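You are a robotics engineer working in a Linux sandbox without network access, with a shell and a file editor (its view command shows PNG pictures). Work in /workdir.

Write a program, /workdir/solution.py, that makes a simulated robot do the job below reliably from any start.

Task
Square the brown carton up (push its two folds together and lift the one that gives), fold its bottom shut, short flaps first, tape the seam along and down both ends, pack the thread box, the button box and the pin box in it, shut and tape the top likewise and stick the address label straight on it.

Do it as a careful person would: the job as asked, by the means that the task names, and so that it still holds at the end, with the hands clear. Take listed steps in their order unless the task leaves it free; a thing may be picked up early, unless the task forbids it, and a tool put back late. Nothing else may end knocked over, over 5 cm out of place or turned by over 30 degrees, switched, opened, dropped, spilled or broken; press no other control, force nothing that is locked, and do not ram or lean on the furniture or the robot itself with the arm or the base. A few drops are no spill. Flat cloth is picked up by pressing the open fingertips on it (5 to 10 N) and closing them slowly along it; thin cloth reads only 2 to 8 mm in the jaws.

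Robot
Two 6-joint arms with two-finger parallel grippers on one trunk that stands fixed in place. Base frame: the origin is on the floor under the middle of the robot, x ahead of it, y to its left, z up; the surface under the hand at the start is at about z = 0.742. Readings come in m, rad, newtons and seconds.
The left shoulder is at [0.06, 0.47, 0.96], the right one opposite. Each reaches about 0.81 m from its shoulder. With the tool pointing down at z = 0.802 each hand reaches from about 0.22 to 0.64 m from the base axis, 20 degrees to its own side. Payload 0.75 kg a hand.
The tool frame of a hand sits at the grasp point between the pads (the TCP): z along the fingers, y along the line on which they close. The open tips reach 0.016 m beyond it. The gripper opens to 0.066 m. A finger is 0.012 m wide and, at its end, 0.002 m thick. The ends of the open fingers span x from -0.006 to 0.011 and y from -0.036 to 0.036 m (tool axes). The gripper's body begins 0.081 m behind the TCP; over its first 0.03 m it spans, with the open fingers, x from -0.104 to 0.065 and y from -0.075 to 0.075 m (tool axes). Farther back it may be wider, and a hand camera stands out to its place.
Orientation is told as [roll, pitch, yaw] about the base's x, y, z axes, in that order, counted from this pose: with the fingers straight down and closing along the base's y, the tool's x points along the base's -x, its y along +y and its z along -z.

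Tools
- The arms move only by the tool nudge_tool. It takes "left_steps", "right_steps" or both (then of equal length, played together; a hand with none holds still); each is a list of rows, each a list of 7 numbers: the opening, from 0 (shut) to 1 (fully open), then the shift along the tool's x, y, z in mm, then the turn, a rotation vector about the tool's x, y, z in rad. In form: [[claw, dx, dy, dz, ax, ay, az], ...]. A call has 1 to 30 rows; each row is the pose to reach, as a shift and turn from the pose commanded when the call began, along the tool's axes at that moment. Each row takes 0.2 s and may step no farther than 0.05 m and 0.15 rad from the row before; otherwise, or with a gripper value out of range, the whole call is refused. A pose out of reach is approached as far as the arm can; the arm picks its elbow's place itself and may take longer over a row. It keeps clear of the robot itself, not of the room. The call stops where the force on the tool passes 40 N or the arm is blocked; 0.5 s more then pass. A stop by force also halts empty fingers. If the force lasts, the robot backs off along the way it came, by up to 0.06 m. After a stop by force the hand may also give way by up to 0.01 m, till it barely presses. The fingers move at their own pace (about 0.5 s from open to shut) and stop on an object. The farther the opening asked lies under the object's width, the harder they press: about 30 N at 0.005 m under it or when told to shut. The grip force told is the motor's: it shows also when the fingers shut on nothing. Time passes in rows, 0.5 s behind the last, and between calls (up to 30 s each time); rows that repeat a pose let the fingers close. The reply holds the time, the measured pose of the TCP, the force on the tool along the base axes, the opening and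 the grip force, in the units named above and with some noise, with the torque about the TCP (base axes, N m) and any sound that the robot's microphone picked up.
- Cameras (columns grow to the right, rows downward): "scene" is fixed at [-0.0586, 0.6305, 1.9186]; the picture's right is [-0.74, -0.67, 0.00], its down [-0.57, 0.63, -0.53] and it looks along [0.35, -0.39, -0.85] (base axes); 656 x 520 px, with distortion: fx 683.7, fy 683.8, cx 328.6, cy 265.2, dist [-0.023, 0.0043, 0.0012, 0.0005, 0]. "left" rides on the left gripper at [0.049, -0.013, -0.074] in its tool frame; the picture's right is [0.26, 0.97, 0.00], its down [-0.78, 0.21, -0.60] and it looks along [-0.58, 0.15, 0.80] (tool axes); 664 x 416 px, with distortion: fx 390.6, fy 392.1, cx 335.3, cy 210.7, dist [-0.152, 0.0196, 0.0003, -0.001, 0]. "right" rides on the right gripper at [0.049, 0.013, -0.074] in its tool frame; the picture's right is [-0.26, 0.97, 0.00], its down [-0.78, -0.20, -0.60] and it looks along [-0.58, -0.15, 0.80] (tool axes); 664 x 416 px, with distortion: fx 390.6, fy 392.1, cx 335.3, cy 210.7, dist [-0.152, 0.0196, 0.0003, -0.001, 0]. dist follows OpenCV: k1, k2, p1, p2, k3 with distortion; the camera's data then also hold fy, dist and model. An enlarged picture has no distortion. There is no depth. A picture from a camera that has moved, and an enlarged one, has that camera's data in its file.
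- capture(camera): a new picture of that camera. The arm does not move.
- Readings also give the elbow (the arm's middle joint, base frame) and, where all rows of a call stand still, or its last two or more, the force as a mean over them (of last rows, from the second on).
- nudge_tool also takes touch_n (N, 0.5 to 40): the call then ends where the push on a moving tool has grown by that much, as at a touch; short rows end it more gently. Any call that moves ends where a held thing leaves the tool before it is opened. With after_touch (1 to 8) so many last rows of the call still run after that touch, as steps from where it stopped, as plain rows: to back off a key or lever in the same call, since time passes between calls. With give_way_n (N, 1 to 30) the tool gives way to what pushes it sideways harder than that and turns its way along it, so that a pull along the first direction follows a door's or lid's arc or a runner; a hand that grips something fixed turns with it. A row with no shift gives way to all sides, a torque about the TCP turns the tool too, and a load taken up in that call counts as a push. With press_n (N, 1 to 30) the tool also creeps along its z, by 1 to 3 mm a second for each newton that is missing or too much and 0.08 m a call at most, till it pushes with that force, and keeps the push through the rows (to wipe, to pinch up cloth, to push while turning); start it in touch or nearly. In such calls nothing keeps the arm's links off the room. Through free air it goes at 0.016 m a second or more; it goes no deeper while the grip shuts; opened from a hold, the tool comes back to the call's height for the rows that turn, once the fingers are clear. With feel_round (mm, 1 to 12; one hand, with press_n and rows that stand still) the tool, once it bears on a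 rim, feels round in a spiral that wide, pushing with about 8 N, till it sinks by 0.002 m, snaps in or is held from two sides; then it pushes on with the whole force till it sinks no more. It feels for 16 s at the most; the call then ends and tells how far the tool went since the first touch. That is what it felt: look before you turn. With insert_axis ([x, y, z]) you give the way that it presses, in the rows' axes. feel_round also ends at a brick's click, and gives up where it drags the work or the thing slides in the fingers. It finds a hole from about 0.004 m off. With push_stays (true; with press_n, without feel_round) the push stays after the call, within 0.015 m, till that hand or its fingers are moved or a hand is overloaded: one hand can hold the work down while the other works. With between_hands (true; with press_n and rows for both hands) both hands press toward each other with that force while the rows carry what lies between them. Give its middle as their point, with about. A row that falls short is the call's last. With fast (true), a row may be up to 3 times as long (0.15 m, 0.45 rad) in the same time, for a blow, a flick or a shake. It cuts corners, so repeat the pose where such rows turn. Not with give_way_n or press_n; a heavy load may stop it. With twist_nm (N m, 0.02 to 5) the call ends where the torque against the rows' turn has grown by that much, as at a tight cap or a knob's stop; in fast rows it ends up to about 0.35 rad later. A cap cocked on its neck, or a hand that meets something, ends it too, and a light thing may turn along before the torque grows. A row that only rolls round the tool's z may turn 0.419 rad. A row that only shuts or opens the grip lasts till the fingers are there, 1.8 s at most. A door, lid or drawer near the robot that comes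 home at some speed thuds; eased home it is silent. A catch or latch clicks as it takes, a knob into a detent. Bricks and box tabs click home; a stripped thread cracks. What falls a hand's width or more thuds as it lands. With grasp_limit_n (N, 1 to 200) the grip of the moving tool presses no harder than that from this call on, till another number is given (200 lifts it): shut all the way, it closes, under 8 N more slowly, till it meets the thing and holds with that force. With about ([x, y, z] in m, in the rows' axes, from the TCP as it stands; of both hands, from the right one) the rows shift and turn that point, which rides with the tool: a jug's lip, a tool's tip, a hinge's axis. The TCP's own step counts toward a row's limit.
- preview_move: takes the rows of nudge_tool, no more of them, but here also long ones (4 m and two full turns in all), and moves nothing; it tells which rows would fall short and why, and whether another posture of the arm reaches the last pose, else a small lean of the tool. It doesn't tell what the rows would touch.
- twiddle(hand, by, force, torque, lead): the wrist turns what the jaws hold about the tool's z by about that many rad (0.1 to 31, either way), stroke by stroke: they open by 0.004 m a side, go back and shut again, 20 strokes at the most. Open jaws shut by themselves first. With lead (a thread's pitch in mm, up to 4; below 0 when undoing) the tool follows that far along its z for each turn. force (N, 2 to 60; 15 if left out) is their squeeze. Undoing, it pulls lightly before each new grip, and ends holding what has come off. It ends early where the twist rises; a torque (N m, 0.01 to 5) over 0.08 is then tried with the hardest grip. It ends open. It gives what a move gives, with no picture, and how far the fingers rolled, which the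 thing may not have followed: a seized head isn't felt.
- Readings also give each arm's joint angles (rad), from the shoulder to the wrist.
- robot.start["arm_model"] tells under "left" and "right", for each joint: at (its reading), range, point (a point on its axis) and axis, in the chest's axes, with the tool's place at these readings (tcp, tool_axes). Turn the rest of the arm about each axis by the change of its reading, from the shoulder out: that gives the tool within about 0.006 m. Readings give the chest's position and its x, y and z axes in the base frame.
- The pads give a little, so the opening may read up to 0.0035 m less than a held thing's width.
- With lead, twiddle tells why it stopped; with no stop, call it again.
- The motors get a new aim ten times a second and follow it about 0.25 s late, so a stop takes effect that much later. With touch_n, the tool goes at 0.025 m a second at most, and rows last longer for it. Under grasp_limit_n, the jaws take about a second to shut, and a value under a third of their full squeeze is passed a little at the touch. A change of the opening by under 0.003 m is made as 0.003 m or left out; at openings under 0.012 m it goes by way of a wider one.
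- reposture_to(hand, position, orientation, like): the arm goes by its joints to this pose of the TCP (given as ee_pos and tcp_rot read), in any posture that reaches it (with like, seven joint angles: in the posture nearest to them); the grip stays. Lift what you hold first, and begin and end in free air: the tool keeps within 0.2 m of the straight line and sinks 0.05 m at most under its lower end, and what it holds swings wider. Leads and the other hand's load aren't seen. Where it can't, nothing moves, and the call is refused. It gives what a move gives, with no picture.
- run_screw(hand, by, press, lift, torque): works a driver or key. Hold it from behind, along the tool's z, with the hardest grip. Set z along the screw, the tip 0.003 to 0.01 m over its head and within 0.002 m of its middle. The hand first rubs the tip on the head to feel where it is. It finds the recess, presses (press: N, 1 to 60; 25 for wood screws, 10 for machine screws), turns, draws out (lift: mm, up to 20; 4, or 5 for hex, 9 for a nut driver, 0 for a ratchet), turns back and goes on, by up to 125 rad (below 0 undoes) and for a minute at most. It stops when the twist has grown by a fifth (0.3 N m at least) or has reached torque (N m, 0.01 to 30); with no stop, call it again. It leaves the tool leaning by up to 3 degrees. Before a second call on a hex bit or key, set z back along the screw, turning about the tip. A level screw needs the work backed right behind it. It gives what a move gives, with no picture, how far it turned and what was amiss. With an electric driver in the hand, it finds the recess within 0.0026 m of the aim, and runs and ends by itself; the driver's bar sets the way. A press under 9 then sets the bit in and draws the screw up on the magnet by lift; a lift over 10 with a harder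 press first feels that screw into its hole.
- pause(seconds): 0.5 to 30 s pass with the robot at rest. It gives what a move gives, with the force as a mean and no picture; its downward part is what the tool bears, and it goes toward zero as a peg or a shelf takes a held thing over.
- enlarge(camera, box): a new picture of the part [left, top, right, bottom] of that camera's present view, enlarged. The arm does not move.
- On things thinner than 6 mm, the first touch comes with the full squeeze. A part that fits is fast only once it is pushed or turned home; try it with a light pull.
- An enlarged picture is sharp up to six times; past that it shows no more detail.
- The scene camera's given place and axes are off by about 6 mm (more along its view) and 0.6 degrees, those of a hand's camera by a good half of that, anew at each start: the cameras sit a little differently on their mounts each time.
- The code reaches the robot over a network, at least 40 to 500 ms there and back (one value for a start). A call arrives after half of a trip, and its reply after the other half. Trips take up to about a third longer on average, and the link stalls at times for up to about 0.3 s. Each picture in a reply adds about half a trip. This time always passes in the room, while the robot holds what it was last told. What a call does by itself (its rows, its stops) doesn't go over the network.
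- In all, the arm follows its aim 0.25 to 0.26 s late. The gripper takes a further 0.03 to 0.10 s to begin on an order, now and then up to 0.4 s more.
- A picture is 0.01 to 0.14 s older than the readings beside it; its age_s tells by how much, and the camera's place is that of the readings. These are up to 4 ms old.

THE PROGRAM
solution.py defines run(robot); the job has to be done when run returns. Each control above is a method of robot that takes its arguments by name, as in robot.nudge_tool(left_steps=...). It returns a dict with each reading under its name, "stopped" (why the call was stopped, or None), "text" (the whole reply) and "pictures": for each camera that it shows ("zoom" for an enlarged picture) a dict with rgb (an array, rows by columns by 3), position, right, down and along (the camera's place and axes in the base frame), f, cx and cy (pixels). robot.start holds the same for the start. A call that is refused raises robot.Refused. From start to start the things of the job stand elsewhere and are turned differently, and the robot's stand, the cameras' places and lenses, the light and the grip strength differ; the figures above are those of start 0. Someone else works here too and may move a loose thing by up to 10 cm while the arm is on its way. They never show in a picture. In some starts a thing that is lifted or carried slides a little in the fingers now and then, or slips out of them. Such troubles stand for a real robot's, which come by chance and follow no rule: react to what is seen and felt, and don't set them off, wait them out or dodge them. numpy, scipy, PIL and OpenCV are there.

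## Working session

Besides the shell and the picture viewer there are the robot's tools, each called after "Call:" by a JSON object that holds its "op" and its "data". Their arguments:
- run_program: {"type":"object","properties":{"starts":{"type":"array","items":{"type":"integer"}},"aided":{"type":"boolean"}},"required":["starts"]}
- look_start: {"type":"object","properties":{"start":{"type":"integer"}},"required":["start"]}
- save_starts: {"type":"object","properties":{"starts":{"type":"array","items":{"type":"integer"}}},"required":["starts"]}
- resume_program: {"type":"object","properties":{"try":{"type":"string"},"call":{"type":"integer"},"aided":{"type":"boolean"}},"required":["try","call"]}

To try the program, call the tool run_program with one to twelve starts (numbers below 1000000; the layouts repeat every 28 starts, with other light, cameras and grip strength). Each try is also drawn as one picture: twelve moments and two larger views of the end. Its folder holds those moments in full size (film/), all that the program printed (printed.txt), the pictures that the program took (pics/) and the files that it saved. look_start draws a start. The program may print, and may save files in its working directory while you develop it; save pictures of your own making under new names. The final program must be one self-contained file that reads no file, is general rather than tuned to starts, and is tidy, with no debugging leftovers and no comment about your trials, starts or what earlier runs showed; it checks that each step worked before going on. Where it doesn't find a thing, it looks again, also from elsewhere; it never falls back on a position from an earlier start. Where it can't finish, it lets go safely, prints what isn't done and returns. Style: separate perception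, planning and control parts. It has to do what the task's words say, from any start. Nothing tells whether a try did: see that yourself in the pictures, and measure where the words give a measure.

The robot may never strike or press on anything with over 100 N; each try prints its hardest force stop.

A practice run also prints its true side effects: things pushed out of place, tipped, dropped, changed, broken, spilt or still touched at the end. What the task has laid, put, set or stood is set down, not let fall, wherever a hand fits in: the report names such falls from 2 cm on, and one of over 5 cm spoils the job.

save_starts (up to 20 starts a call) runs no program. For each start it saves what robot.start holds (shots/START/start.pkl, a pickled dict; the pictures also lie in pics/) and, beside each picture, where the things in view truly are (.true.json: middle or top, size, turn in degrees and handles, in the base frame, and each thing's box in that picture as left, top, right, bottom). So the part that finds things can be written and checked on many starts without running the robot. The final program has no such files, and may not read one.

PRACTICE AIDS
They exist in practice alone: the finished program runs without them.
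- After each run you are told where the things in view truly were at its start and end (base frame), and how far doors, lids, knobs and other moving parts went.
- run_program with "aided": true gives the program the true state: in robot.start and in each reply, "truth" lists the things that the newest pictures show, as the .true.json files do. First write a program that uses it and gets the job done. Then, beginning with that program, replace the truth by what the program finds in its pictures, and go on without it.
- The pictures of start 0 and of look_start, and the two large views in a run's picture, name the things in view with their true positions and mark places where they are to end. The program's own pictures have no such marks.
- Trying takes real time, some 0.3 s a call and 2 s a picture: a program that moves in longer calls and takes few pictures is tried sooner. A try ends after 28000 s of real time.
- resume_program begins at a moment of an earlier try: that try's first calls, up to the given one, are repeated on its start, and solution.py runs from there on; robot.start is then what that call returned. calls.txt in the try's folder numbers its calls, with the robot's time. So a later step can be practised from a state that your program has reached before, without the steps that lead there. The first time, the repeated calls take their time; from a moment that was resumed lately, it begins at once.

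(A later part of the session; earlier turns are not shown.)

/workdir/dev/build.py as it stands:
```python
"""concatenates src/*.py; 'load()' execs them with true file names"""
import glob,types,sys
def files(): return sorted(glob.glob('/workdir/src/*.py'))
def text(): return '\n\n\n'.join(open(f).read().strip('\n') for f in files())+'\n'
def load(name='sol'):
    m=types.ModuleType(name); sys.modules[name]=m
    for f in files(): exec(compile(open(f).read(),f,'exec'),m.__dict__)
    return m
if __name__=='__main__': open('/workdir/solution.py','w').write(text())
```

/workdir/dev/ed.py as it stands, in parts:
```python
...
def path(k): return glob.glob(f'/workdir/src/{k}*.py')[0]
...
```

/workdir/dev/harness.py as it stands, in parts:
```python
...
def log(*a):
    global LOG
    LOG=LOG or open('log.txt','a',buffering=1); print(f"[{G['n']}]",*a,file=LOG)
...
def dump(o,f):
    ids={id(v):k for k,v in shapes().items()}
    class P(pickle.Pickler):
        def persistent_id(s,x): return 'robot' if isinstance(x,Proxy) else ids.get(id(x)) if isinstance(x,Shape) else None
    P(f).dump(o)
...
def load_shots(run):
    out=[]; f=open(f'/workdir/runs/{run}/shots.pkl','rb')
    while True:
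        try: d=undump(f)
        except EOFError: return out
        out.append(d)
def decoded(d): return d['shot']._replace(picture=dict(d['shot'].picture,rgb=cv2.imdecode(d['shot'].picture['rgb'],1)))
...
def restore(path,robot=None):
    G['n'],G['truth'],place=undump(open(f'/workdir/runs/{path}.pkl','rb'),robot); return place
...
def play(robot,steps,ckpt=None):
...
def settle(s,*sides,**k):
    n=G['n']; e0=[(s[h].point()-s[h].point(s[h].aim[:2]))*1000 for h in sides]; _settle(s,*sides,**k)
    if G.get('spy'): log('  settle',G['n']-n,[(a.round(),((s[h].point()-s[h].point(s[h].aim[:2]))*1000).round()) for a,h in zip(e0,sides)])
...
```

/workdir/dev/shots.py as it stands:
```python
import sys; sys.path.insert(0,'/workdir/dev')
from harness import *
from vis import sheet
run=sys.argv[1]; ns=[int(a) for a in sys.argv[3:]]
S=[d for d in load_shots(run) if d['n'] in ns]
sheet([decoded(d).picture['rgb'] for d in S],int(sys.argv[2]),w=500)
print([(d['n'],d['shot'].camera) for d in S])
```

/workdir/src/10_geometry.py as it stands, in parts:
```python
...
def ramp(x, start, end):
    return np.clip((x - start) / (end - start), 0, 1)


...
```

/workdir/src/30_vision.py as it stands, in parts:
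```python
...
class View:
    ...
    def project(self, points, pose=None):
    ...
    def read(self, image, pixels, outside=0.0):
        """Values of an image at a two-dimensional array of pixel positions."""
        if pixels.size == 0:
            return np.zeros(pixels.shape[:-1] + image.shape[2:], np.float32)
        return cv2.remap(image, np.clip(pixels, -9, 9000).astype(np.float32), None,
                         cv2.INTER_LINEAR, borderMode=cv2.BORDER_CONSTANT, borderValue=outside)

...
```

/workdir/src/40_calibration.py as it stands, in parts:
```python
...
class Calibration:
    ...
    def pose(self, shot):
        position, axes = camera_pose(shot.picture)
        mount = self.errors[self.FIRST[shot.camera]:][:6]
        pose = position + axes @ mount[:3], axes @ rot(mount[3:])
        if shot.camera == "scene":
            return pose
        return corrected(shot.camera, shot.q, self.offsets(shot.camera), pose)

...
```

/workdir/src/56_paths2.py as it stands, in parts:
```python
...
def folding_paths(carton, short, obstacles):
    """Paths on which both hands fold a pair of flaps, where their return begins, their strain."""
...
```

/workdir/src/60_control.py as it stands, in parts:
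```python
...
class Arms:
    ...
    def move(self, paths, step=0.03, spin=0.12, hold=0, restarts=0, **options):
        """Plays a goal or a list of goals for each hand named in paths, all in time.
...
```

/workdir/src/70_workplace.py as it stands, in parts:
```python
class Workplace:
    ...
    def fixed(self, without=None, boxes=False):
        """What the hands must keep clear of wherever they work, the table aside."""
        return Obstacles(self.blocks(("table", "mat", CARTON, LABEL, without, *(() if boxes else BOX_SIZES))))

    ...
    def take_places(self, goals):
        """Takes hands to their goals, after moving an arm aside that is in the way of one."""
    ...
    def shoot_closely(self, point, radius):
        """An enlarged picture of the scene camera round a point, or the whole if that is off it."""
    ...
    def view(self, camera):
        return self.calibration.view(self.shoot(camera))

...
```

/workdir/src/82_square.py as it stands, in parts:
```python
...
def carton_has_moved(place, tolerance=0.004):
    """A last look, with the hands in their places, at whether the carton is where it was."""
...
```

View /workdir/view/a.png

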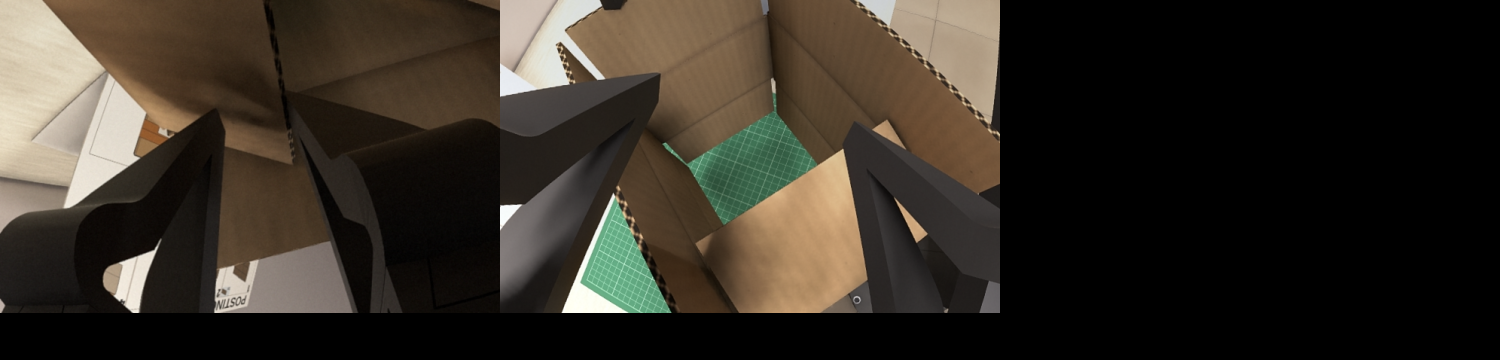

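```bash
cd /workdir && cat >> dev/harness.py <<'E'
def peek(place,tag,c):
    place.shoot_closely(c.top,.2); T=G['seen']; o=f'{tag}'
    for s in SIDES:
        H=place.arms[s]; o+=f" |{s[0]} {(c.R.T@(H.tips-c.top)*1000).round().astype(int)} lag{(c.R.T@(H.pose[0]-H.aim.p)*1000).round().astype(int)} F{(c.R.T@H.force).round().astype(int)} g{H.opening*1000:.0f}"
    W=[vec(*T[k]['centre']) for k in ('brown carton','brown carton back wall') if k in T]
    if len(W)==2: o+=f" carton {(c.R.T@(np.mean(W,0)-c.centre)*1000).round().astype(int)}"
    log(o,' '.join(f"{''.join(w[0] if w!='back' else 'K' for w in n.split()[2:])}={t['now']:.0f}" for n,t in sorted(T.items()) if 'now' in t and 'flap' in n and abs(t['now'])>.9))
E
cat > solution.py <<'E'
import sys; sys.path.insert(0,'/workdir/dev')
from harness import *
def exp(place):
    arms=place.arms; carton=place.things[CARTON]
    paths,count,cost=folding_paths(carton,True,place.fixed())
    place.take_places({s: p[0] for s,p in paths.items()}); carton_has_moved(place); arms.settle(*SIDES)
    for i in range(1,count):
        arms.move({s: p[i] for s,p in paths.items()}, step=0.01); peek(place,SHORT_FOLD[i][0],carton)
def run(robot): play(robot,[exp],'094_start7/3')
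E
```

```text
(no output)
```

Call:
{"op": "resume_program", "data": {"try": "094_start7", "call": 308, "aided": true}}

```text
start 7: the program ran to its end; ended at 615 s after 27 calls; force stops 0; side effects: pc carton left bottom is still touched; pc carton right bottom is still touched; picture: runs/096_start7/film.png
truly, at the start (base frame, m): brown carton middle [0.465, 0.108, 0.744], turned -94.0 degrees; thread box middle [0.414, 0.337, 0.757], turned 65.0 degrees; brown carton inside top [0.423, 0.111, 0.815], turned -94.0 degrees; button box middle [0.624, 0.407, 0.756], turned 104.0 degrees; pin box middle [0.518, 0.317, 0.753], turned -51.0 degrees; address label middle [0.455, -0.252, 0.815], turned -69.0 degrees; brown carton back bottom flap middle [0.372, -0.026, 0.753], turned to 0.0 degrees (shut 90.0, open 0.0); brown carton back wall middle [0.456, -0.031, 0.753], turned to 178.0 degrees (shut 90.0, open 0.0); brown carton front bottom flap middle [0.381, 0.114, 0.744], turned to 0.0 degrees (shut 90.0, open 0.0); brown carton left bottom flap middle [0.387, 0.144, 0.75], turned to 0.0 degrees (shut 90.0, open 0.0); brown carton back top flap middle [0.54, -0.037, 0.753], turned to 0.0 degrees (shut 90.0, open 0.0); brown carton left wall middle [0.467, 0.138, 0.75], turned to 2.0 degrees (shut 90.0, open 0.0); brown carton front top flap middle [0.549, 0.103, 0.744], turned to 0.0 degrees (shut 90.0, open 0.0); brown carton left top flap middle [0.547, 0.133, 0.75], turned to 0.0 degrees (shut 90.0, open 0.0); label feeder middle [0.486, -0.24, 0.777], turned -69.0 degrees
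truly, at the end (base frame, m): brown carton middle [0.417, -0.092, 0.861], turned -32.0 degrees; brown carton inside top [0.454, -0.031, 0.903], turned -32.0 degrees; button box middle [0.629, 0.412, 0.756], turned 104.0 degrees; pin box middle [0.576, 0.358, 0.762], turned -65.0 degrees; address label middle [0.455, -0.252, 0.815], turned -69.0 degrees; brown carton left bottom flap middle [0.386, 0.011, 0.876], turned to 143.7 degrees (shut 90.0, open 0.0); brown carton right bottom flap middle [0.526, -0.075, 0.875], turned to 148.7 degrees (shut 90.0, open 0.0); brown carton left wall middle [0.369, 0.023, 0.861], turned to 89.3 degrees (shut 90.0, open 0.0); brown carton right wall middle [0.542, -0.085, 0.861], turned to 89.3 degrees (shut 90.0, open 0.0); brown carton back wall middle [0.494, 0.029, 0.861], turned to 90.7 degrees (shut 90.0, open 0.0); brown carton back bottom flap middle [0.494, 0.029, 0.945], turned to 0.1 degrees (shut 90.0, open 0.0); brown carton right top flap middle [0.542, -0.085, 0.781], turned to -0.1 degrees (shut 90.0, open 0.0); brown carton left top flap middle [0.369, 0.023, 0.781], turned to 0.1 degrees (shut 90.0, open 0.0); brown carton front bottom flap middle [0.417, -0.092, 0.945], turned to 0.1 degrees (shut 90.0, open 0.0); brown carton back top flap middle [0.493, 0.029, 0.777], turned to 1.3 degrees (shut 90.0, open 0.0); brown carton front top flap middle [0.417, -0.092, 0.777], turned to -0.1 degrees (shut 90.0, open 0.0)
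truly, parts that move: brown carton back bottom flap turns from 90 (shut) to 0 (open) degrees: 0 at the start, 0 to 0.1 on the way, 0.1 at the end; brown carton back wall turns from 90 (shut) to 0 (open) degrees: 178 at the start, 90.3 to 178 on the way, 90.7 at the end; brown carton front bottom flap turns from 90 (shut) to 0 (open) degrees: 0 at the start, 0 to 0.1 on the way, 0.1 at the end; brown carton left bottom flap turns from 90 (shut) to 0 (open) degrees: 0 at the start, 0 to 143.7 on the way, 143.7 at the end; brown carton back top flap turns from 90 (shut) to 0 (open) degrees: 0 at the start, 0 to 2.6 on the way, 1.3 at the end; brown carton left wall turns from 90 (shut) to 0 (open) degrees: 2 at the start, 2 to 89.7 on the way, 89.3 at the end; brown carton front top flap turns from 90 (shut) to 0 (open) degrees: 0 at the start, -0.1 to 1.4 on the way, -0.1 at the end; brown carton left top flap turns from 90 (shut) to 0 (open) degrees: 0 at the start, 0 to 0.1 on the way, 0.1 at the end
```

```bash
cd /workdir && cat runs/096_start7/log.txt | cut -c1-230; python3 dev/shots.py 096_start7 4 $(seq 315 340)
```

```text
[314] track [ 0.454 -0.037  0.861] -33 [87.  0.  1. -0. -1.] 0.77
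[314]    true (array([ 0.454, -0.034,  0.861]), -33.0) lw=87 rw=87 ([0.413, -0.092, 0.861], -33.0, 90)
[319] -16 |l [-99  20  63] lag[-1 -3  2] F[ 1 -1  5] g46 |r [99 37 56] lag[1 0 1] F[2 2 4] g46 carton [-1  3  0] 
[321] 0 |l [-85  21  64] lag[-1 -2  1] F[-11   5  -2] g46 |r [83 37 55] lag[0 0 0] F[ -7 -18  -4] g46 carton [-1  3  0] 
[323] 20 |l [-68  20  61] lag[-2 -3  2] F[-15   4  -2] g46 |r [72 36 50] lag[ 7 -1 -3] F[12 18  3] g46 carton [-1  3  0] lbf=15 rbf=13
[325] 45 |l [-48  20  50] lag[-1 -3  3] F[-13   4   2] g46 |r [58 35 46] lag[12 -2  4] F[ -2 -16   0] g46 carton [-1  2  0] lbf=41 rbf=33
[327] 70 |l [-38  22  30] lag[ 2 -1  5] F[ 2 -1  9] g33 |r [42 38 25] lag[0 0 4] F[ 0 -3  7] g33 carton [-3  4  0] Ktf=3 lbf=66 rbf=68
[329] 90 |l [-46  23   8] lag[3 0 6] F[ 4 -1  8] g12 |r [44 39  3] lag[-7  1  2] F[-1  0  7] g13 carton [0 4 0] Ktf=2 lbf=83 rbf=90
[331] 115 |l [-61  23 -17] lag[1 0 3] F[-7  4  2] g0 |r [ 60  39 -17] lag[-5  1  2] F[ -8 -14   2] g0 carton [1 4 0] Ktf=1 lbf=112 rbf=113
[333] 135 |l [-70  22 -29] lag[ 1 -1  2] F[-9  4  0] g0 |r [ 78  36 -28] lag[ 4 -2  1] F[-6 -8  5] g0 carton [1 2 0] lbf=136 rbf=140
[335] 160 |l [-79  23 -30] lag[7 0 7] F[26 -6  0] g0 |r [ 80  41 -31] lag[-9  3  5] F[-15 -18   4] g0 carton [-1  5  0] Ktf=1 lbf=144 rbf=149
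[335] CKPT exp t=614 real=23 cpu=1
[(319, 'scene'), (321, 'scene'), (323, 'scene'), (325, 'scene'), (327, 'scene'), (329, 'scene'), (331, 'scene'), (333, 'scene'), (335, 'scene')]
```

View /workdir/view/a.png

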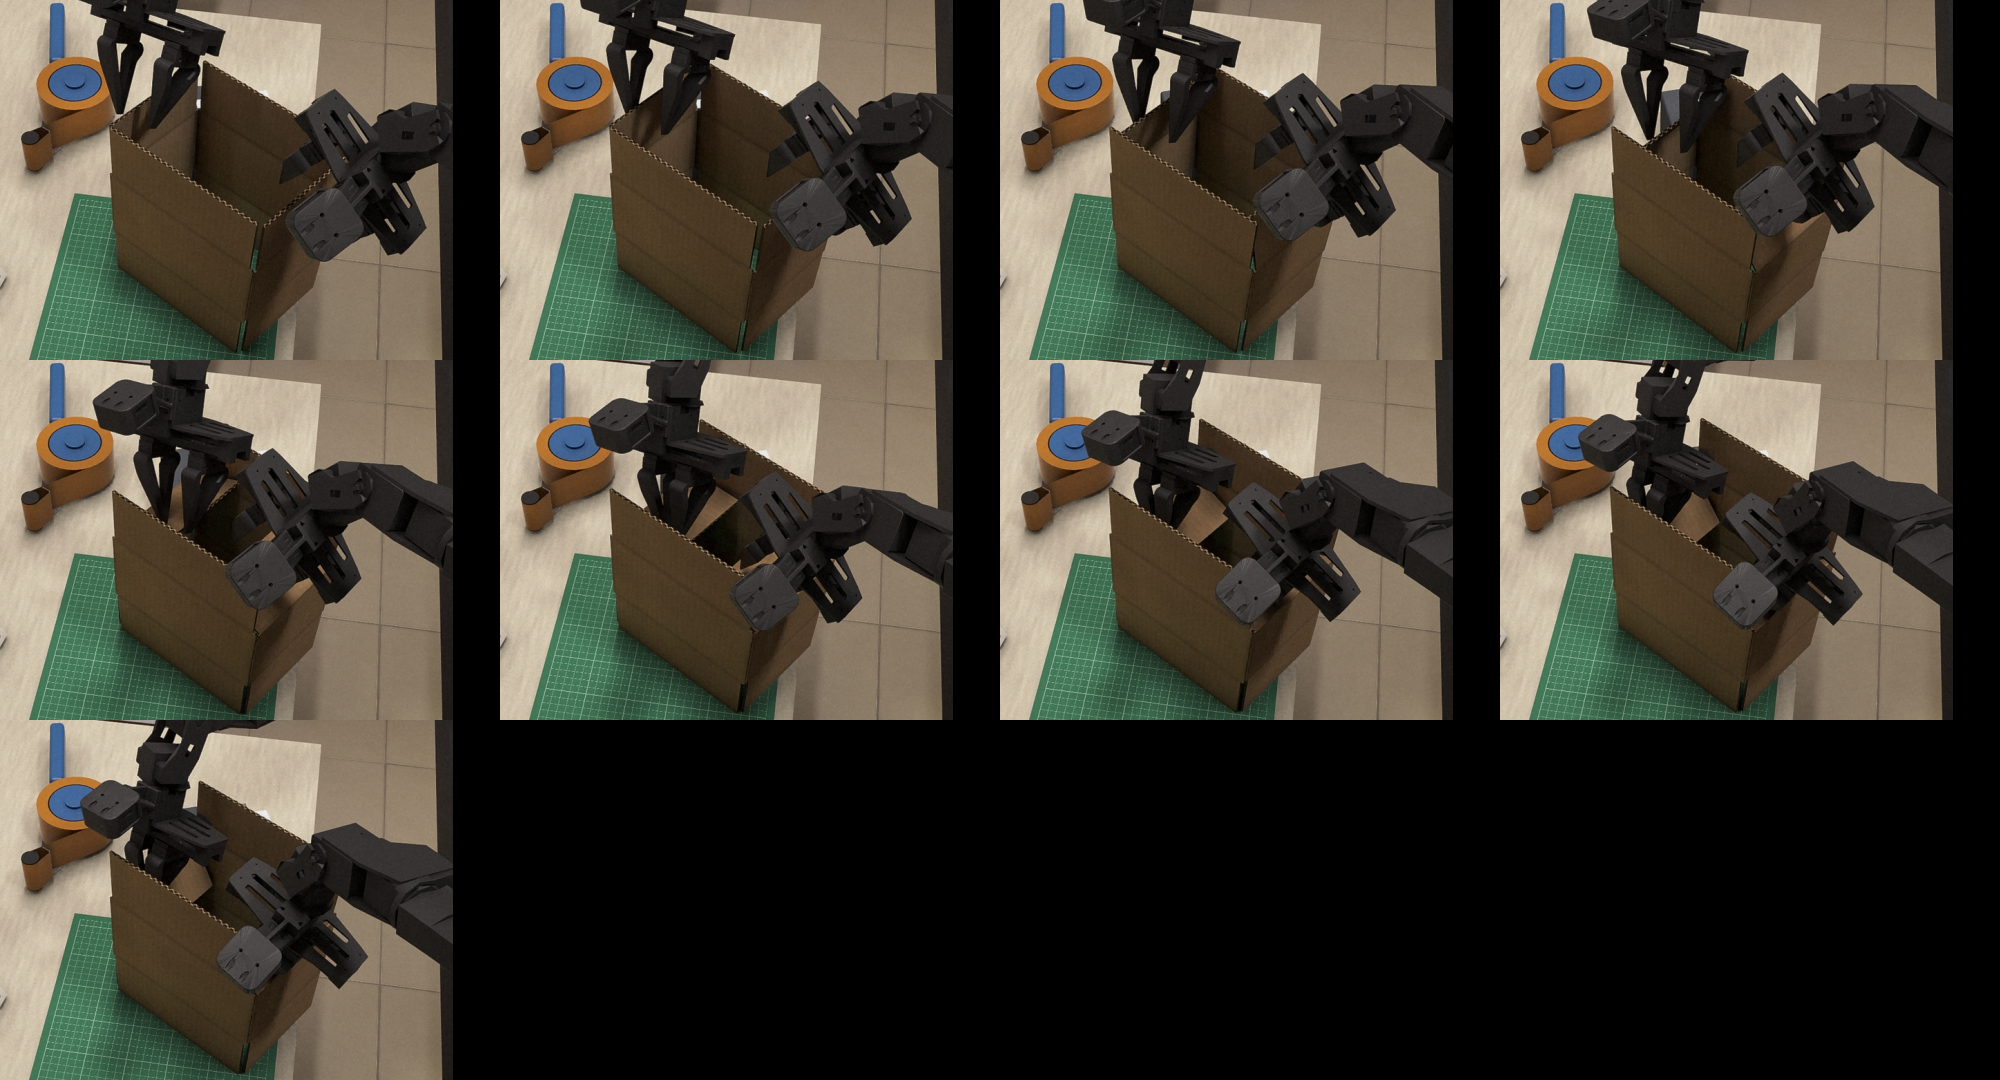

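```bash
cd /workdir; cat > /tmp/inc.py <<'E'
import sys,glob,re; sys.path.insert(0,'/workdir/dev')
from harness import *
from scipy import ndimage
out=[]
for r in sorted(glob.glob('/workdir/runs/094_start*')+glob.glob('/workdir/runs/087_start*')):
    run=r.split('/')[-1]; L=[(int(m[1]),m[2]) for m in re.finditer(r'\[(\d+)\] in carton (\w+ box)',open(r+'/log.txt').read())]
    if not L: continue
    place=restore(run+'/1'); S={d['n']:d for d in load_shots(run)}
    for n,name in L:
        d=S[n]; v=place.calibration.view(decoded(d)); out.append((run,n,name,v.rgb.astype(np.uint8),v.hue.astype(np.float16),v.warmth.astype(np.float16),v.light.astype(np.float16),None))
        c=d['things'][CARTON]
        along, across = np.meshgrid(np.arange(-0.095, 0.096, 0.0025), np.arange(-0.065, 0.066, 0.0025))
        px=v.project(c.centre + np.stack([along, across, np.full_like(along, -0.012)], -1) @ c.R.T)
        out[-1]=(run,n,name,v.read(v.rgb,px),v.read(v.hue,px),v.read(v.warmth,px),v.read(v.light,px))
pickle.dump(out,open('/tmp/inc.pkl','wb')); print(len(out))
im=[cv2.resize(o[3].astype(np.uint8),None,fx=2,fy=2) for o in out]
while len(im)%9: im.append(im[0]*0)
cv2.imwrite('/workdir/view/a.png',np.vstack([np.hstack(im[i:i+9]) for i in range(0,len(im),9)])[...,::-1])
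E
python3 /tmp/inc.py
```

```text
67
```

View /workdir/view/a.png

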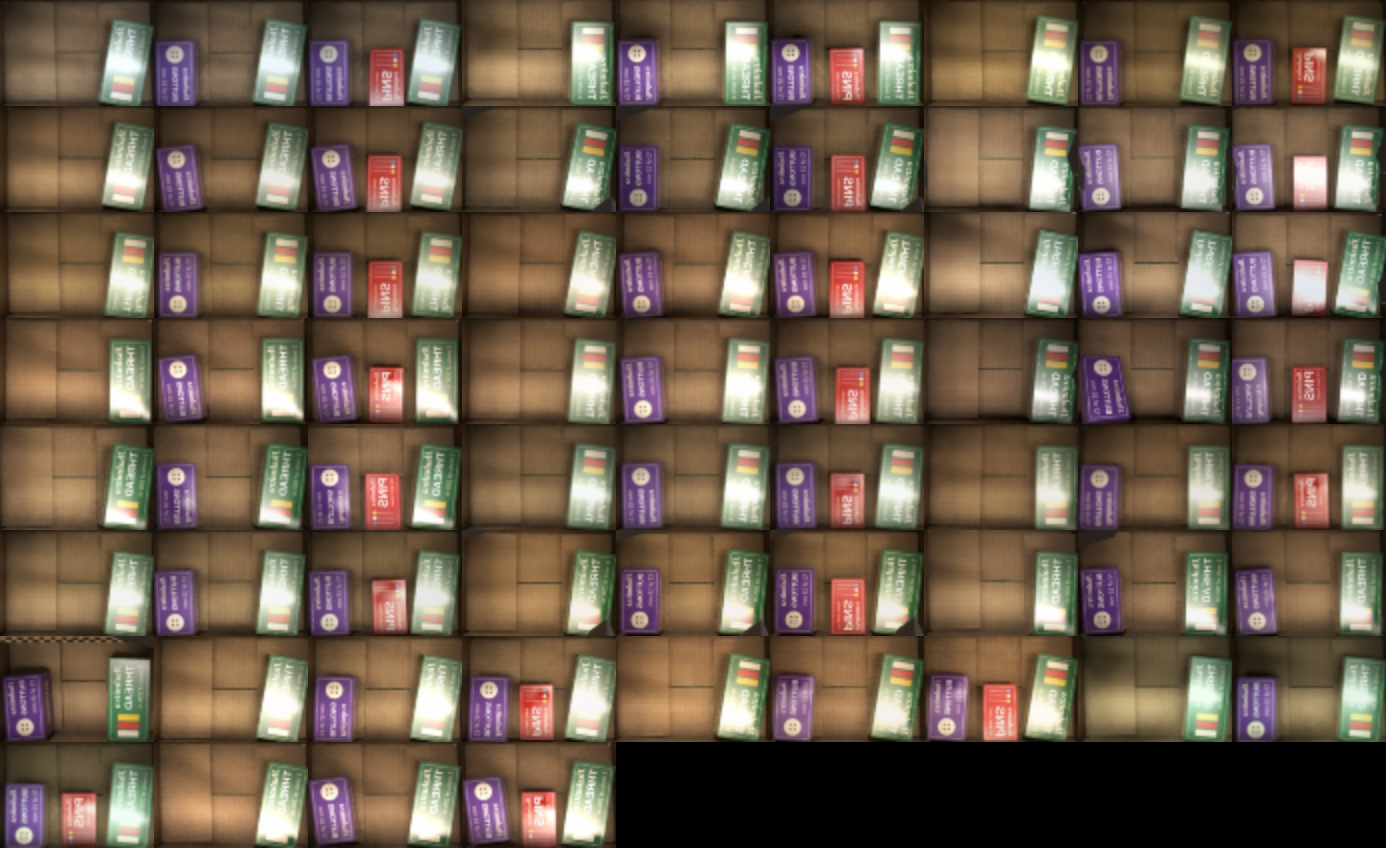

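```bash
cd /workdir && cat > /tmp/inc2.py <<'E'
import sys; sys.path.insert(0,'/workdir/dev')
from harness import *
out=pickle.load(open('/tmp/inc.pkl','rb')); order=list(PACKING)
def blob(m,name):
    m=cv2.morphologyEx((m>0.5).astype(np.uint8),cv2.MORPH_CLOSE,np.ones((3,3),np.uint8)); m=cv2.morphologyEx(m,cv2.MORPH_OPEN,np.ones((5,5),np.uint8))
    return m.sum()*.0025**2/BOX_SIZES[name][:2].prod()
for label,tests in (('old',{'thread box':COLOURS['green'],'button box':COLOURS['purple'],'pin box':COLOURS['red']}),
   ('new',{'thread box':COLOURS['green'],'button box':COLOURS['purple'],'pin box':lambda l,w,h: ramp(h,-.1,-.22)*ramp(w,.15,.3)})):
  for name,t in tests.items():
    pos,neg=[],[]
    for run,n,now,rgb,h,w,l in out:
        inside=order.index(name)<=order.index(now) and not (run=='094_start25' and name=='pin box')
        (pos if inside else neg).append(round(float(blob(t(l,w,h),name)),2))
    print(label,name,'pos',sorted(pos)[:10],'neg',sorted(neg)[-5:])
o=[o for o in out if o[1]==417][0]; print(o[4][30:45:4,4:20:3].round(2),o[5][30:45:4,4:20:3].round(2))
E
python3 /tmp/inc2.py; sed -n 75,140p src/84_close.py
```

```text
old thread box pos [0.04, 0.06, 0.07, 0.07, 0.08, 0.08, 0.09, 0.1, 0.11, 0.13] neg []
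old button box pos [0.82, 0.91, 0.91, 0.92, 0.92, 0.92, 0.93, 0.94, 0.94, 0.94] neg [0.0, 0.0, 0.0, 0.0, 0.0]
old pin box pos [0.15, 0.26, 0.74, 0.81, 0.84, 0.87, 0.88, 0.89, 0.89, 0.94] neg [0.0, 0.0, 0.0, 0.0, 0.0]
new thread box pos [0.04, 0.06, 0.07, 0.07, 0.08, 0.08, 0.09, 0.1, 0.11, 0.13] neg []
new button box pos [0.82, 0.91, 0.91, 0.92, 0.92, 0.92, 0.93, 0.94, 0.94, 0.94] neg [0.0, 0.0, 0.0, 0.0, 0.0]
new pin box pos [0.0, 0.08, 0.52, 0.54, 0.62, 0.7, 0.7, 0.71, 0.74, 0.76] neg [0.0, 0.0, 0.0, 0.0, 0.0]
[[-0.44 -0.19 -0.27 -0.41 -0.31 -0.37]
 [-0.42 -0.21 -0.34 -0.36 -0.38 -0.4 ]
 [-0.46 -0.18 -0.28 -0.32 -0.34 -0.41]
 [-0.45 -0.52 -0.06 -0.06 -0.47 -0.39]] [[-0.35 -0.2  -0.31 -0.37 -0.3  -0.35]
 [-0.35 -0.2  -0.34 -0.35 -0.34 -0.36]
 [-0.38 -0.21 -0.31 -0.34 -0.31 -0.36]
 [-0.35 -0.41 -0.07 -0.09 -0.4  -0.35]]
    arms.move({RIGHT: goal.by(0.025 * Z)})
    arms.settle(RIGHT)
    arms.move({RIGHT: goal}, step=0.01)
    arms.grip(RIGHT, 0.0, hold=6, grasp_limit_n=SWINGING_GRIP)
    if abs(hand.opening - HANDLE_WIDTH) > 0.006:
        raise Trouble("the fingers missed the handle of the gun")
    lift = gun_lift(goal, gun, place.fixed(without=GUN))
    if place.gun_home is None:
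        place.gun_lift, place.gun_home = lift, gun
    del place.things[GUN]
    hand.hold(GUN, HANGING_GUN.carried(HOME, hand.pose), GUN_BALLS)
    arms.move({RIGHT: lift[1]}, step=0.008, restarts=2)
    hand.load, hand.load_centre = GUN_MASS, vec(0.05, 0, 0.03)
    arms.move({RIGHT: lift[2:]}, step=0.005, restarts=2)


def put_gun(place):
    """Lays the gun down where it was taken from; it swings back as its roller meets the table."""
    arms, hand = place.arms, place.arms[RIGHT]
    home, down, low, high = place.gun_lift
    place.travel(RIGHT, high)
    hand.tool_point = None
    arms.move({RIGHT: low}, step=0.01, restarts=2)
    arms.move({RIGHT: down}, step=0.005, restarts=2)
    hand.load = 0.0
    arms.move({RIGHT: home}, step=0.008, restarts=2)
    hand.let_go()
    place.things[GUN], place.gun_home = place.gun_home, None
    arms.grip(RIGHT, 0.6)
    arms.shift(RIGHT, 0.08 * Z)
    locate(place, GUN, gun_views(place))


def bear_down(place, path, force):
    """Brings the left hand down along a path to the top of the carton, and keeps it pressed."""
    arms, goal = place.arms, path[-1]
    arms.settle(LEFT)
    arms.move({LEFT: [goal.by(0.025 * Z), goal.by(push=-5 * Z), goal.by(push=-force * Z)]}, step=0.01)
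    print("bear", (arms[LEFT].pose[0] - goal.p).round(4))
    if abs(arms[LEFT].pose[0][2] - goal.p[2]) > 0.008:
        raise Trouble("the left hand did not come to rest on the shut flaps")


def lift_off(place):
    """Lifts the left hand off the carton; its tips are drawn back first, as they may have sunk in."""
    aim = place.arms[LEFT].aim
    back, share = unit(-aim.R[:, 2] * vec(1, 1, 0)), norm(aim.push) / 16
    place.arms.move({LEFT: [aim.by(by * back, push=share * (pull * back - down * Z))
                            for by, pull, down in EASING_OFF]}, step=0.002, hold=1)
    place.arms.shift(LEFT, 0.06 * Z)


def shove_within_reach(place, costs):
    """Presses on the shut carton and slides it, if the next step is too hard where it stands."""
    for _ in range(3):
        carton = place.things[CARTON]
        shift = plan_shove(carton, costs, place.fixed(boxes=True), place.fixed(without=GUN),
                           place.things["mat"])
        print("shove", shift)
        if shift is None:
            return
        hold = easiest(LEFT, seam_holds(carton), place.fixed())[0]
        place.rest(RIGHT, around(carton.top, 0.15))
        place.travel(LEFT, hold[0])
        if not carton_has_moved(place):
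            bear_down(place, hold, 10)
```

```bash
cd /workdir && sed -i 's/m=cv2.morphologyEx((m>0.5).astype(np.uint8),cv2.MORPH_CLOSE,np.ones((3,3),np.uint8)); m=cv2.morphologyEx(m,cv2.MORPH_OPEN,np.ones((5,5),np.uint8))/m=cv2.morphologyEx(m.astype(np.float32),cv2.MORPH_OPEN,np.ones((3,3),np.uint8))/' /tmp/inc2.py && python3 /tmp/inc2.py | head -3; sed -n 140,260p src/84_close.py; sed -n 110,262p src/56_paths2.py
```

```text
old thread box pos [0.08, 0.09, 0.09, 0.09, 0.09, 0.09, 0.1, 0.1, 0.11, 0.11] neg []
old button box pos [0.65, 0.69, 0.7, 0.78, 0.84, 0.85, 0.87, 0.88, 0.88, 0.89] neg [0.0, 0.0, 0.0, 0.0, 0.0]
old pin box pos [0.21, 0.27, 0.57, 0.64, 0.72, 0.72, 0.76, 0.76, 0.78, 0.78] neg [0.05, 0.06, 0.06, 0.07, 0.16]
            bear_down(place, hold, 10)
            place.arms.move({LEFT: [hold[1].by(shift, push=force * unit(shift) - 10 * Z)
                                    for force in (4, 0)]}, step=0.005)
            lift_off(place)
            place.things[CARTON] = carton.at(carton.p + shift)
            inspect(place)


def roll(place, stages, hold=0):
    """Takes the gun through stages of the taping; gives the sounds that it made."""
    arms, heard = place.arms, len(place.arms.sounds)
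    arms.move({RIGHT: taping_path(place.things[CARTON], arms[RIGHT].held, stages)},
              step=0.006, spin=0.05, hold=hold, restarts=1)
    return arms.sounds[heard:]


def start_strip(place):
    """Rolls tape up the far end and on to the long flaps, which the left hand holds shut."""
    arms, hand, carton = place.arms, place.arms[RIGHT], place.things[CARTON]
    note_gun(hand, hand.held.carried(HOME, hand.pose))
    arms.grip(RIGHT, 0.0, grasp_limit_n=200)
    hold = easiest(LEFT, seam_holds(carton), place.fixed())[0]
    place.take_places({LEFT: hold[0], RIGHT: taping_path(carton, hand.held, TAPE_NEAR)[0]})
    if carton_has_moved(place):
        return False
    bear_down(place, hold, 16)
    place.things[CARTON] = place.things[CARTON].with_joints(UPPER, 90, 90, 90, 90)
    if not measure_gun(place, [place.view(LEFT), place.close_view(hand.point() + 0.07 * Z, 0.2)]):
        raise Trouble("the gun is not in the hand as it should be")
    roll(place, TAPE_NEAR[1:])
    arms.settle(RIGHT, tolerance=0.003)
    roll(place, TAPE_UP, hold=2)
    for stages in (TAPE_OVER, TAPE_IN):
        roll(place, stages)
        arms.settle(RIGHT, tolerance=0.004)
    roll(place, TAPE_ON)
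    return True


def run_strip(place):
    lift_off(place)
    hold = easiest(LEFT, side_holds(place.things[CARTON]), place.fixed())[0]
    place.travel(LEFT, hold[0])
    bear_down(place, hold, 16)
    roll(place, TAPE_ALONG)


def press_on_end(place):
    """Presses the roller on the near end somewhat harder than the tape needs to unwind.

    Pressed there, the gun turns in the fingers and prises them open. Gives the force, and how
    much lower the roller then is than the hand's pose tells.
    """
    hand, carton = place.arms[RIGHT], place.things[CARTON]
    along, above, rise, _, down = TAPE_PRESS[0]
    opening, sunk, heard = hand.opening, 0.004, []
    for force in END_PRESSES:
        unwinding = "rip" in heard
        heard += roll(place, [(along, above + 0.85 * sunk, rise, force, down)])
        beyond = (hand.point() - carton.top) @ carton.u + ROLLER_AT_END
        sunk = 0.004 + 1.1 * max(beyond, 0)
        if force >= 5 and unwinding or force >= 8 and hand.opening - opening > 0.003:
            break
    return force, sunk


def end_strip(place):
    """Rolls the tape down the near end, and tilts the gun until its teeth cut it."""
    roll(place, TAPE_OFF)
    place.arms.settle(RIGHT, tolerance=0.004)
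    force, sunk = press_on_end(place)
    along, _, rise, _, down = TAPE_PRESS[0]
    roll(place, [(along, sunk - TAPE_TAIL, rise, force, down)])
    for rise in (44, 52, 60, 68):
        if "snap" in roll(place, [(along, sunk - TAPE_TAIL, rise, min(force, 7), 0)]):
            break
    roll(place, TAPE_AWAY[:2])
    lift_off(place)
    place.rest(LEFT, around(place.things[CARTON].top, 0.15))
    roll(place, TAPE_AWAY[2:])


def tape_is_on(place):
    """Looks at the seam and both ends of the carton."""
    carton = place.things[CARTON]
    views = [place.look(side, carton.top + sign * 0.09 * carton.u, 0.06, -sign * carton.u - 1.2 * Z, 0.22)
             for side, sign in zip(SIDES, (-1, 1))]
    for side in SIDES:
        place.rest(side, around(carton.top, 0.15))
    views.insert(0, place.close_view(carton.centre, 0.2))
    if not track(place, views):
        views += inspect(place)
    marks = tape_marks(place.things[CARTON], views)
    print("tape", marks.round(2))
    return not (marks < 0.08).any()
TAPE_ALONG = ((-0.03, 0.014, 65, -1, -12), (-0.104, 0.014, 45, -1, -10))
TAPE_OFF = ((-0.112, 0.011, 42, 0, -9), (-0.118, 0.003, 35, 0, -3), (-0.119, -0.005, 28, 0, 0))
TAPE_PRESS = ((-0.114, -0.012, 26, 0, -1),)
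END_PRESSES = (2, 3.5, 5, 6.5, 8, 9.5, 11, 12.5)
ROLLER_AT_END = 0.116
TAPE_TAIL = 0.04
TAPE_AWAY = ((-0.13, -0.02, 50, 0, 0), (-0.13, 0.04, 58, 0, 0), (-0.1, 0.065, 62, 0, 0))


def cargo_of(held, balls):
    return np.c_[held.p + balls[:, :3] @ held.R.T, balls[:, 3]]


def gun_grasps(gun):
    for tilt in (GUN_GRASP_TILT, GUN_GRASP_TILT + 5):
        goal = Goal(gun.point(GUN_GRASP), gun.R @ aimed(0, tilt, 180), 0.6, ZERO)
        yield [goal.by(0.07 * Z), goal]


def span_of(side, goal):
    """How far the wrist is from the shoulder."""
    return norm(goal.p - HAND_LENGTH * goal.R[:, 2] - SHOULDER[side])


def gun_lift(grasp, gun, obstacles):
    """Draws the gun nearer if the arm is stretched, and lifts it while it swings in the fingers."""
    inward = unit((SHOULDER[RIGHT] - grasp.p) * vec(1, 1, 0))
    pull = next((pull for pull in np.arange(span_of(RIGHT, grasp) - 0.5, 0.02, -0.01)
                 if obstacles.gap(*footprint(gun.at(gun.p + pull * inward))) > 0.015), 0.0)
    return [grasp.by(by * inward + up * Z, grip=0.0)
            for by, up in ((0, 0), (pull, 0), (pull, 0.1), (pull + 0.02, 0.15))]


def swung(gun, angle):
    return gun.at(R=turn(Z, angle) @ gun.R)


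def gun_swings(gun, angle):
    """Paths on which the fingers, loosely astride the handle, swing the gun about its roll."""
    for along in (-0.165, -0.13):
        path = []
        for share in np.linspace(0, 1, 7):
            stage = swung(gun, share * angle)
            point = stage.point(vec(along, -0.025, -0.008))
            R = within_reach(RIGHT, point + 0.05 * Z, stage.R @ aimed(0, 0, 180), reach=0.588)
            path.append(tips_at(point, R, 0.58, ZERO))
        yield ([path[0].by(up * Z, grip=0.75) for up in (0.055, 0)] + path
               + [path[-1].by(up * Z, grip=0.75) for up in (0, 0.055)])


def plan_gun_swing(gun, obstacles):
    """By how much to swing the gun for its handle to be within easy reach."""
    def cost(angle):
        grasp = next(gun_grasps(swung(gun, angle)))
        gap = min(obstacles.gap(*footprint(swung(gun, share * angle))) for share in (0.4, 0.7, 1))
        return (0.002 * abs(angle) + 0.4 * (angle != 0) + 2 * ramp(gap, 0.012, 0) * (angle != 0)
                + 20 * max(span_of(RIGHT, grasp[1]) - 0.55, 0) + strain({RIGHT: grasp}, obstacles))

    return min(range(-90, 91, 10), key=cost)


def taping_path(carton, held, stages):
    """Goals for the hand that holds the gun, which lies as held in its frame."""
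    path = []
    for along, above, rise, inward, down in stages:
        ahead = -blend(-carton.u, Z, rise)
        R = np.column_stack([ahead, np.cross(ahead, carton.v), -carton.v]) @ held.R.T
        roller = carton.top + along * carton.u + above * Z
        path.append(Goal(roller - R @ held.point(ROLLER), R, 0.0, inward * carton.u + down * Z))
    return path


EASING_OFF = ((0.003, 2, 14), (0.005, 2, 11), (0.006, 2, 8), (0.006, 1, 4), (0.006, 0, 0))


def seam_holds(carton):
    """Paths on which the left hand's open fingers come down on both long flaps."""
    for tilt in (45, 52, 38):
        goal = tips_at(carton.top - 0.04 * carton.u + 0.003 * Z, aimed(heading(carton.u), tilt), 1.0, ZERO)
        yield [goal.by(0.06 * Z), goal]


def side_holds(carton):
    """Paths on which the left hand's shut tips come down on the carton beside the tape."""
    for along, swing in itertools.product((0, -0.025, -0.05), (0, 15)):
        point = carton.top + carton.R @ vec(along, 0.055, 0.003)
        goal = tips_at(point, aimed(heading(-carton.v) + swing, 40, -90), 0.0, ZERO)
        yield [goal.by(0.05 * Z), goal]


# ---- turning the carton over between two edges ----

DIAGONAL = np.degrees(np.arctan2(WIDTH, LENGTH))
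EDGE_GRIPS = {LEFT: (58, 45, -15), RIGHT: (45, 45, 0)}


def at_edge(side, middle, axis_heading, angle, squeeze=0.0, out=0.0):
    """Open jaws round an upright edge of the carton, turned by angle about its diagonal."""
    axis = bearing(axis_heading)
    inward = axis if side == LEFT else -axis
    first, last, swing = EDGE_GRIPS[side]
    level = np.cos(np.radians(angle))
    tilt = 90 - (90 - (first if level > 0 else last)) * level
    R = turn(Z, swing) @ turn(axis, angle) @ aimed(heading(inward), tilt, 180)
    return tips_at(middle - (0.0935 + out) * inward, R, 1.0, squeeze * inward)


def turning_over(carton, target):
    """The middle between the hands, the heading of the diagonal and the angle, step by step."""
    start, end = carton.centre - 0.011 * Z, target.centre + 0.011 * Z
    first, last = heading(carton.u) - DIAGONAL, heading(target.u) + DIAGONAL
    stages = [(start + height * Z, first, 0) for height in (0, 0.03, 0.06)]
    for share in np.linspace(0, 1, 19)[1:]:
        middle = start + share * (end - start)
        middle[2] = np.interp(share, (0, 0.15, 0.5, 0.75, 1), (
            start[2] + 0.06, MAT_Z + 0.185, MAT_Z + 0.185, MAT_Z + 0.165, end[2] + 0.07))
        stages.append((middle, first + share * (last - first), 180 * share))
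    return stages + [(end + height * Z, last, 180) for height in (0.035, 0)]


def edge_paths(stages, squeeze=0.0, out=0.0):
    return {side: [at_edge(side, *stage, squeeze, out) for stage in stages] for side in SIDES}


# ---- packing: the end that a box goes to, the hand's tilt at the table and in the carton, and
# the least height of the hand there ----

PACKING = {"thread box": (1, -6, 16, 0.818), "button box": (-1, -18, 16, 0.818),
           "pin box": (0, -12, 20, 0.807)}
FLOOR_Z = MAT_Z + 2 * CARD


def in_carton(carton, height, pitch, toward):
    """The left hand in the open carton, swung so that its tips are toward one end (-1 to 1)."""
    R = turn(Z, heading(carton.v)) @ turn(X, -25 * toward) @ aimed(0, pitch)
    p = carton.centre + 0.034 * carton.v + 0.05 * toward * carton.u
    return Goal(vec(p[0], p[1], height), R, 0.9, ZERO)


def packing_path(carton, held, name):
    """The left hand's way down into the carton until the box nears the floor, and out again."""
    toward, _, pitch, lowest = PACKING[name]
    down = in_carton(carton, 0, pitch, toward)
    height = max(lowest, FLOOR_Z - held.carried(HOME, down[:2]).corners(0)[:, 2].min())
    way_in = ((1.01, pitch + 15, 0), (0.93, pitch, 0), (0.87, pitch - 5, 0),
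              (max(0.845, height + 0.015), pitch - 3, 0.3 * toward),
              (height + 0.008, pitch, toward), (height, pitch, toward))
    way_out = ((height + 0.025, pitch, 0.8 * toward), (0.88, pitch, 0.3 * toward),
               (0.95, pitch + 10, 0), (1.0, pitch + 15, 0))
    return [[in_carton(carton, *stage)._replace(grip=None) for stage in way]
            for way in (way_in, way_out)]
```

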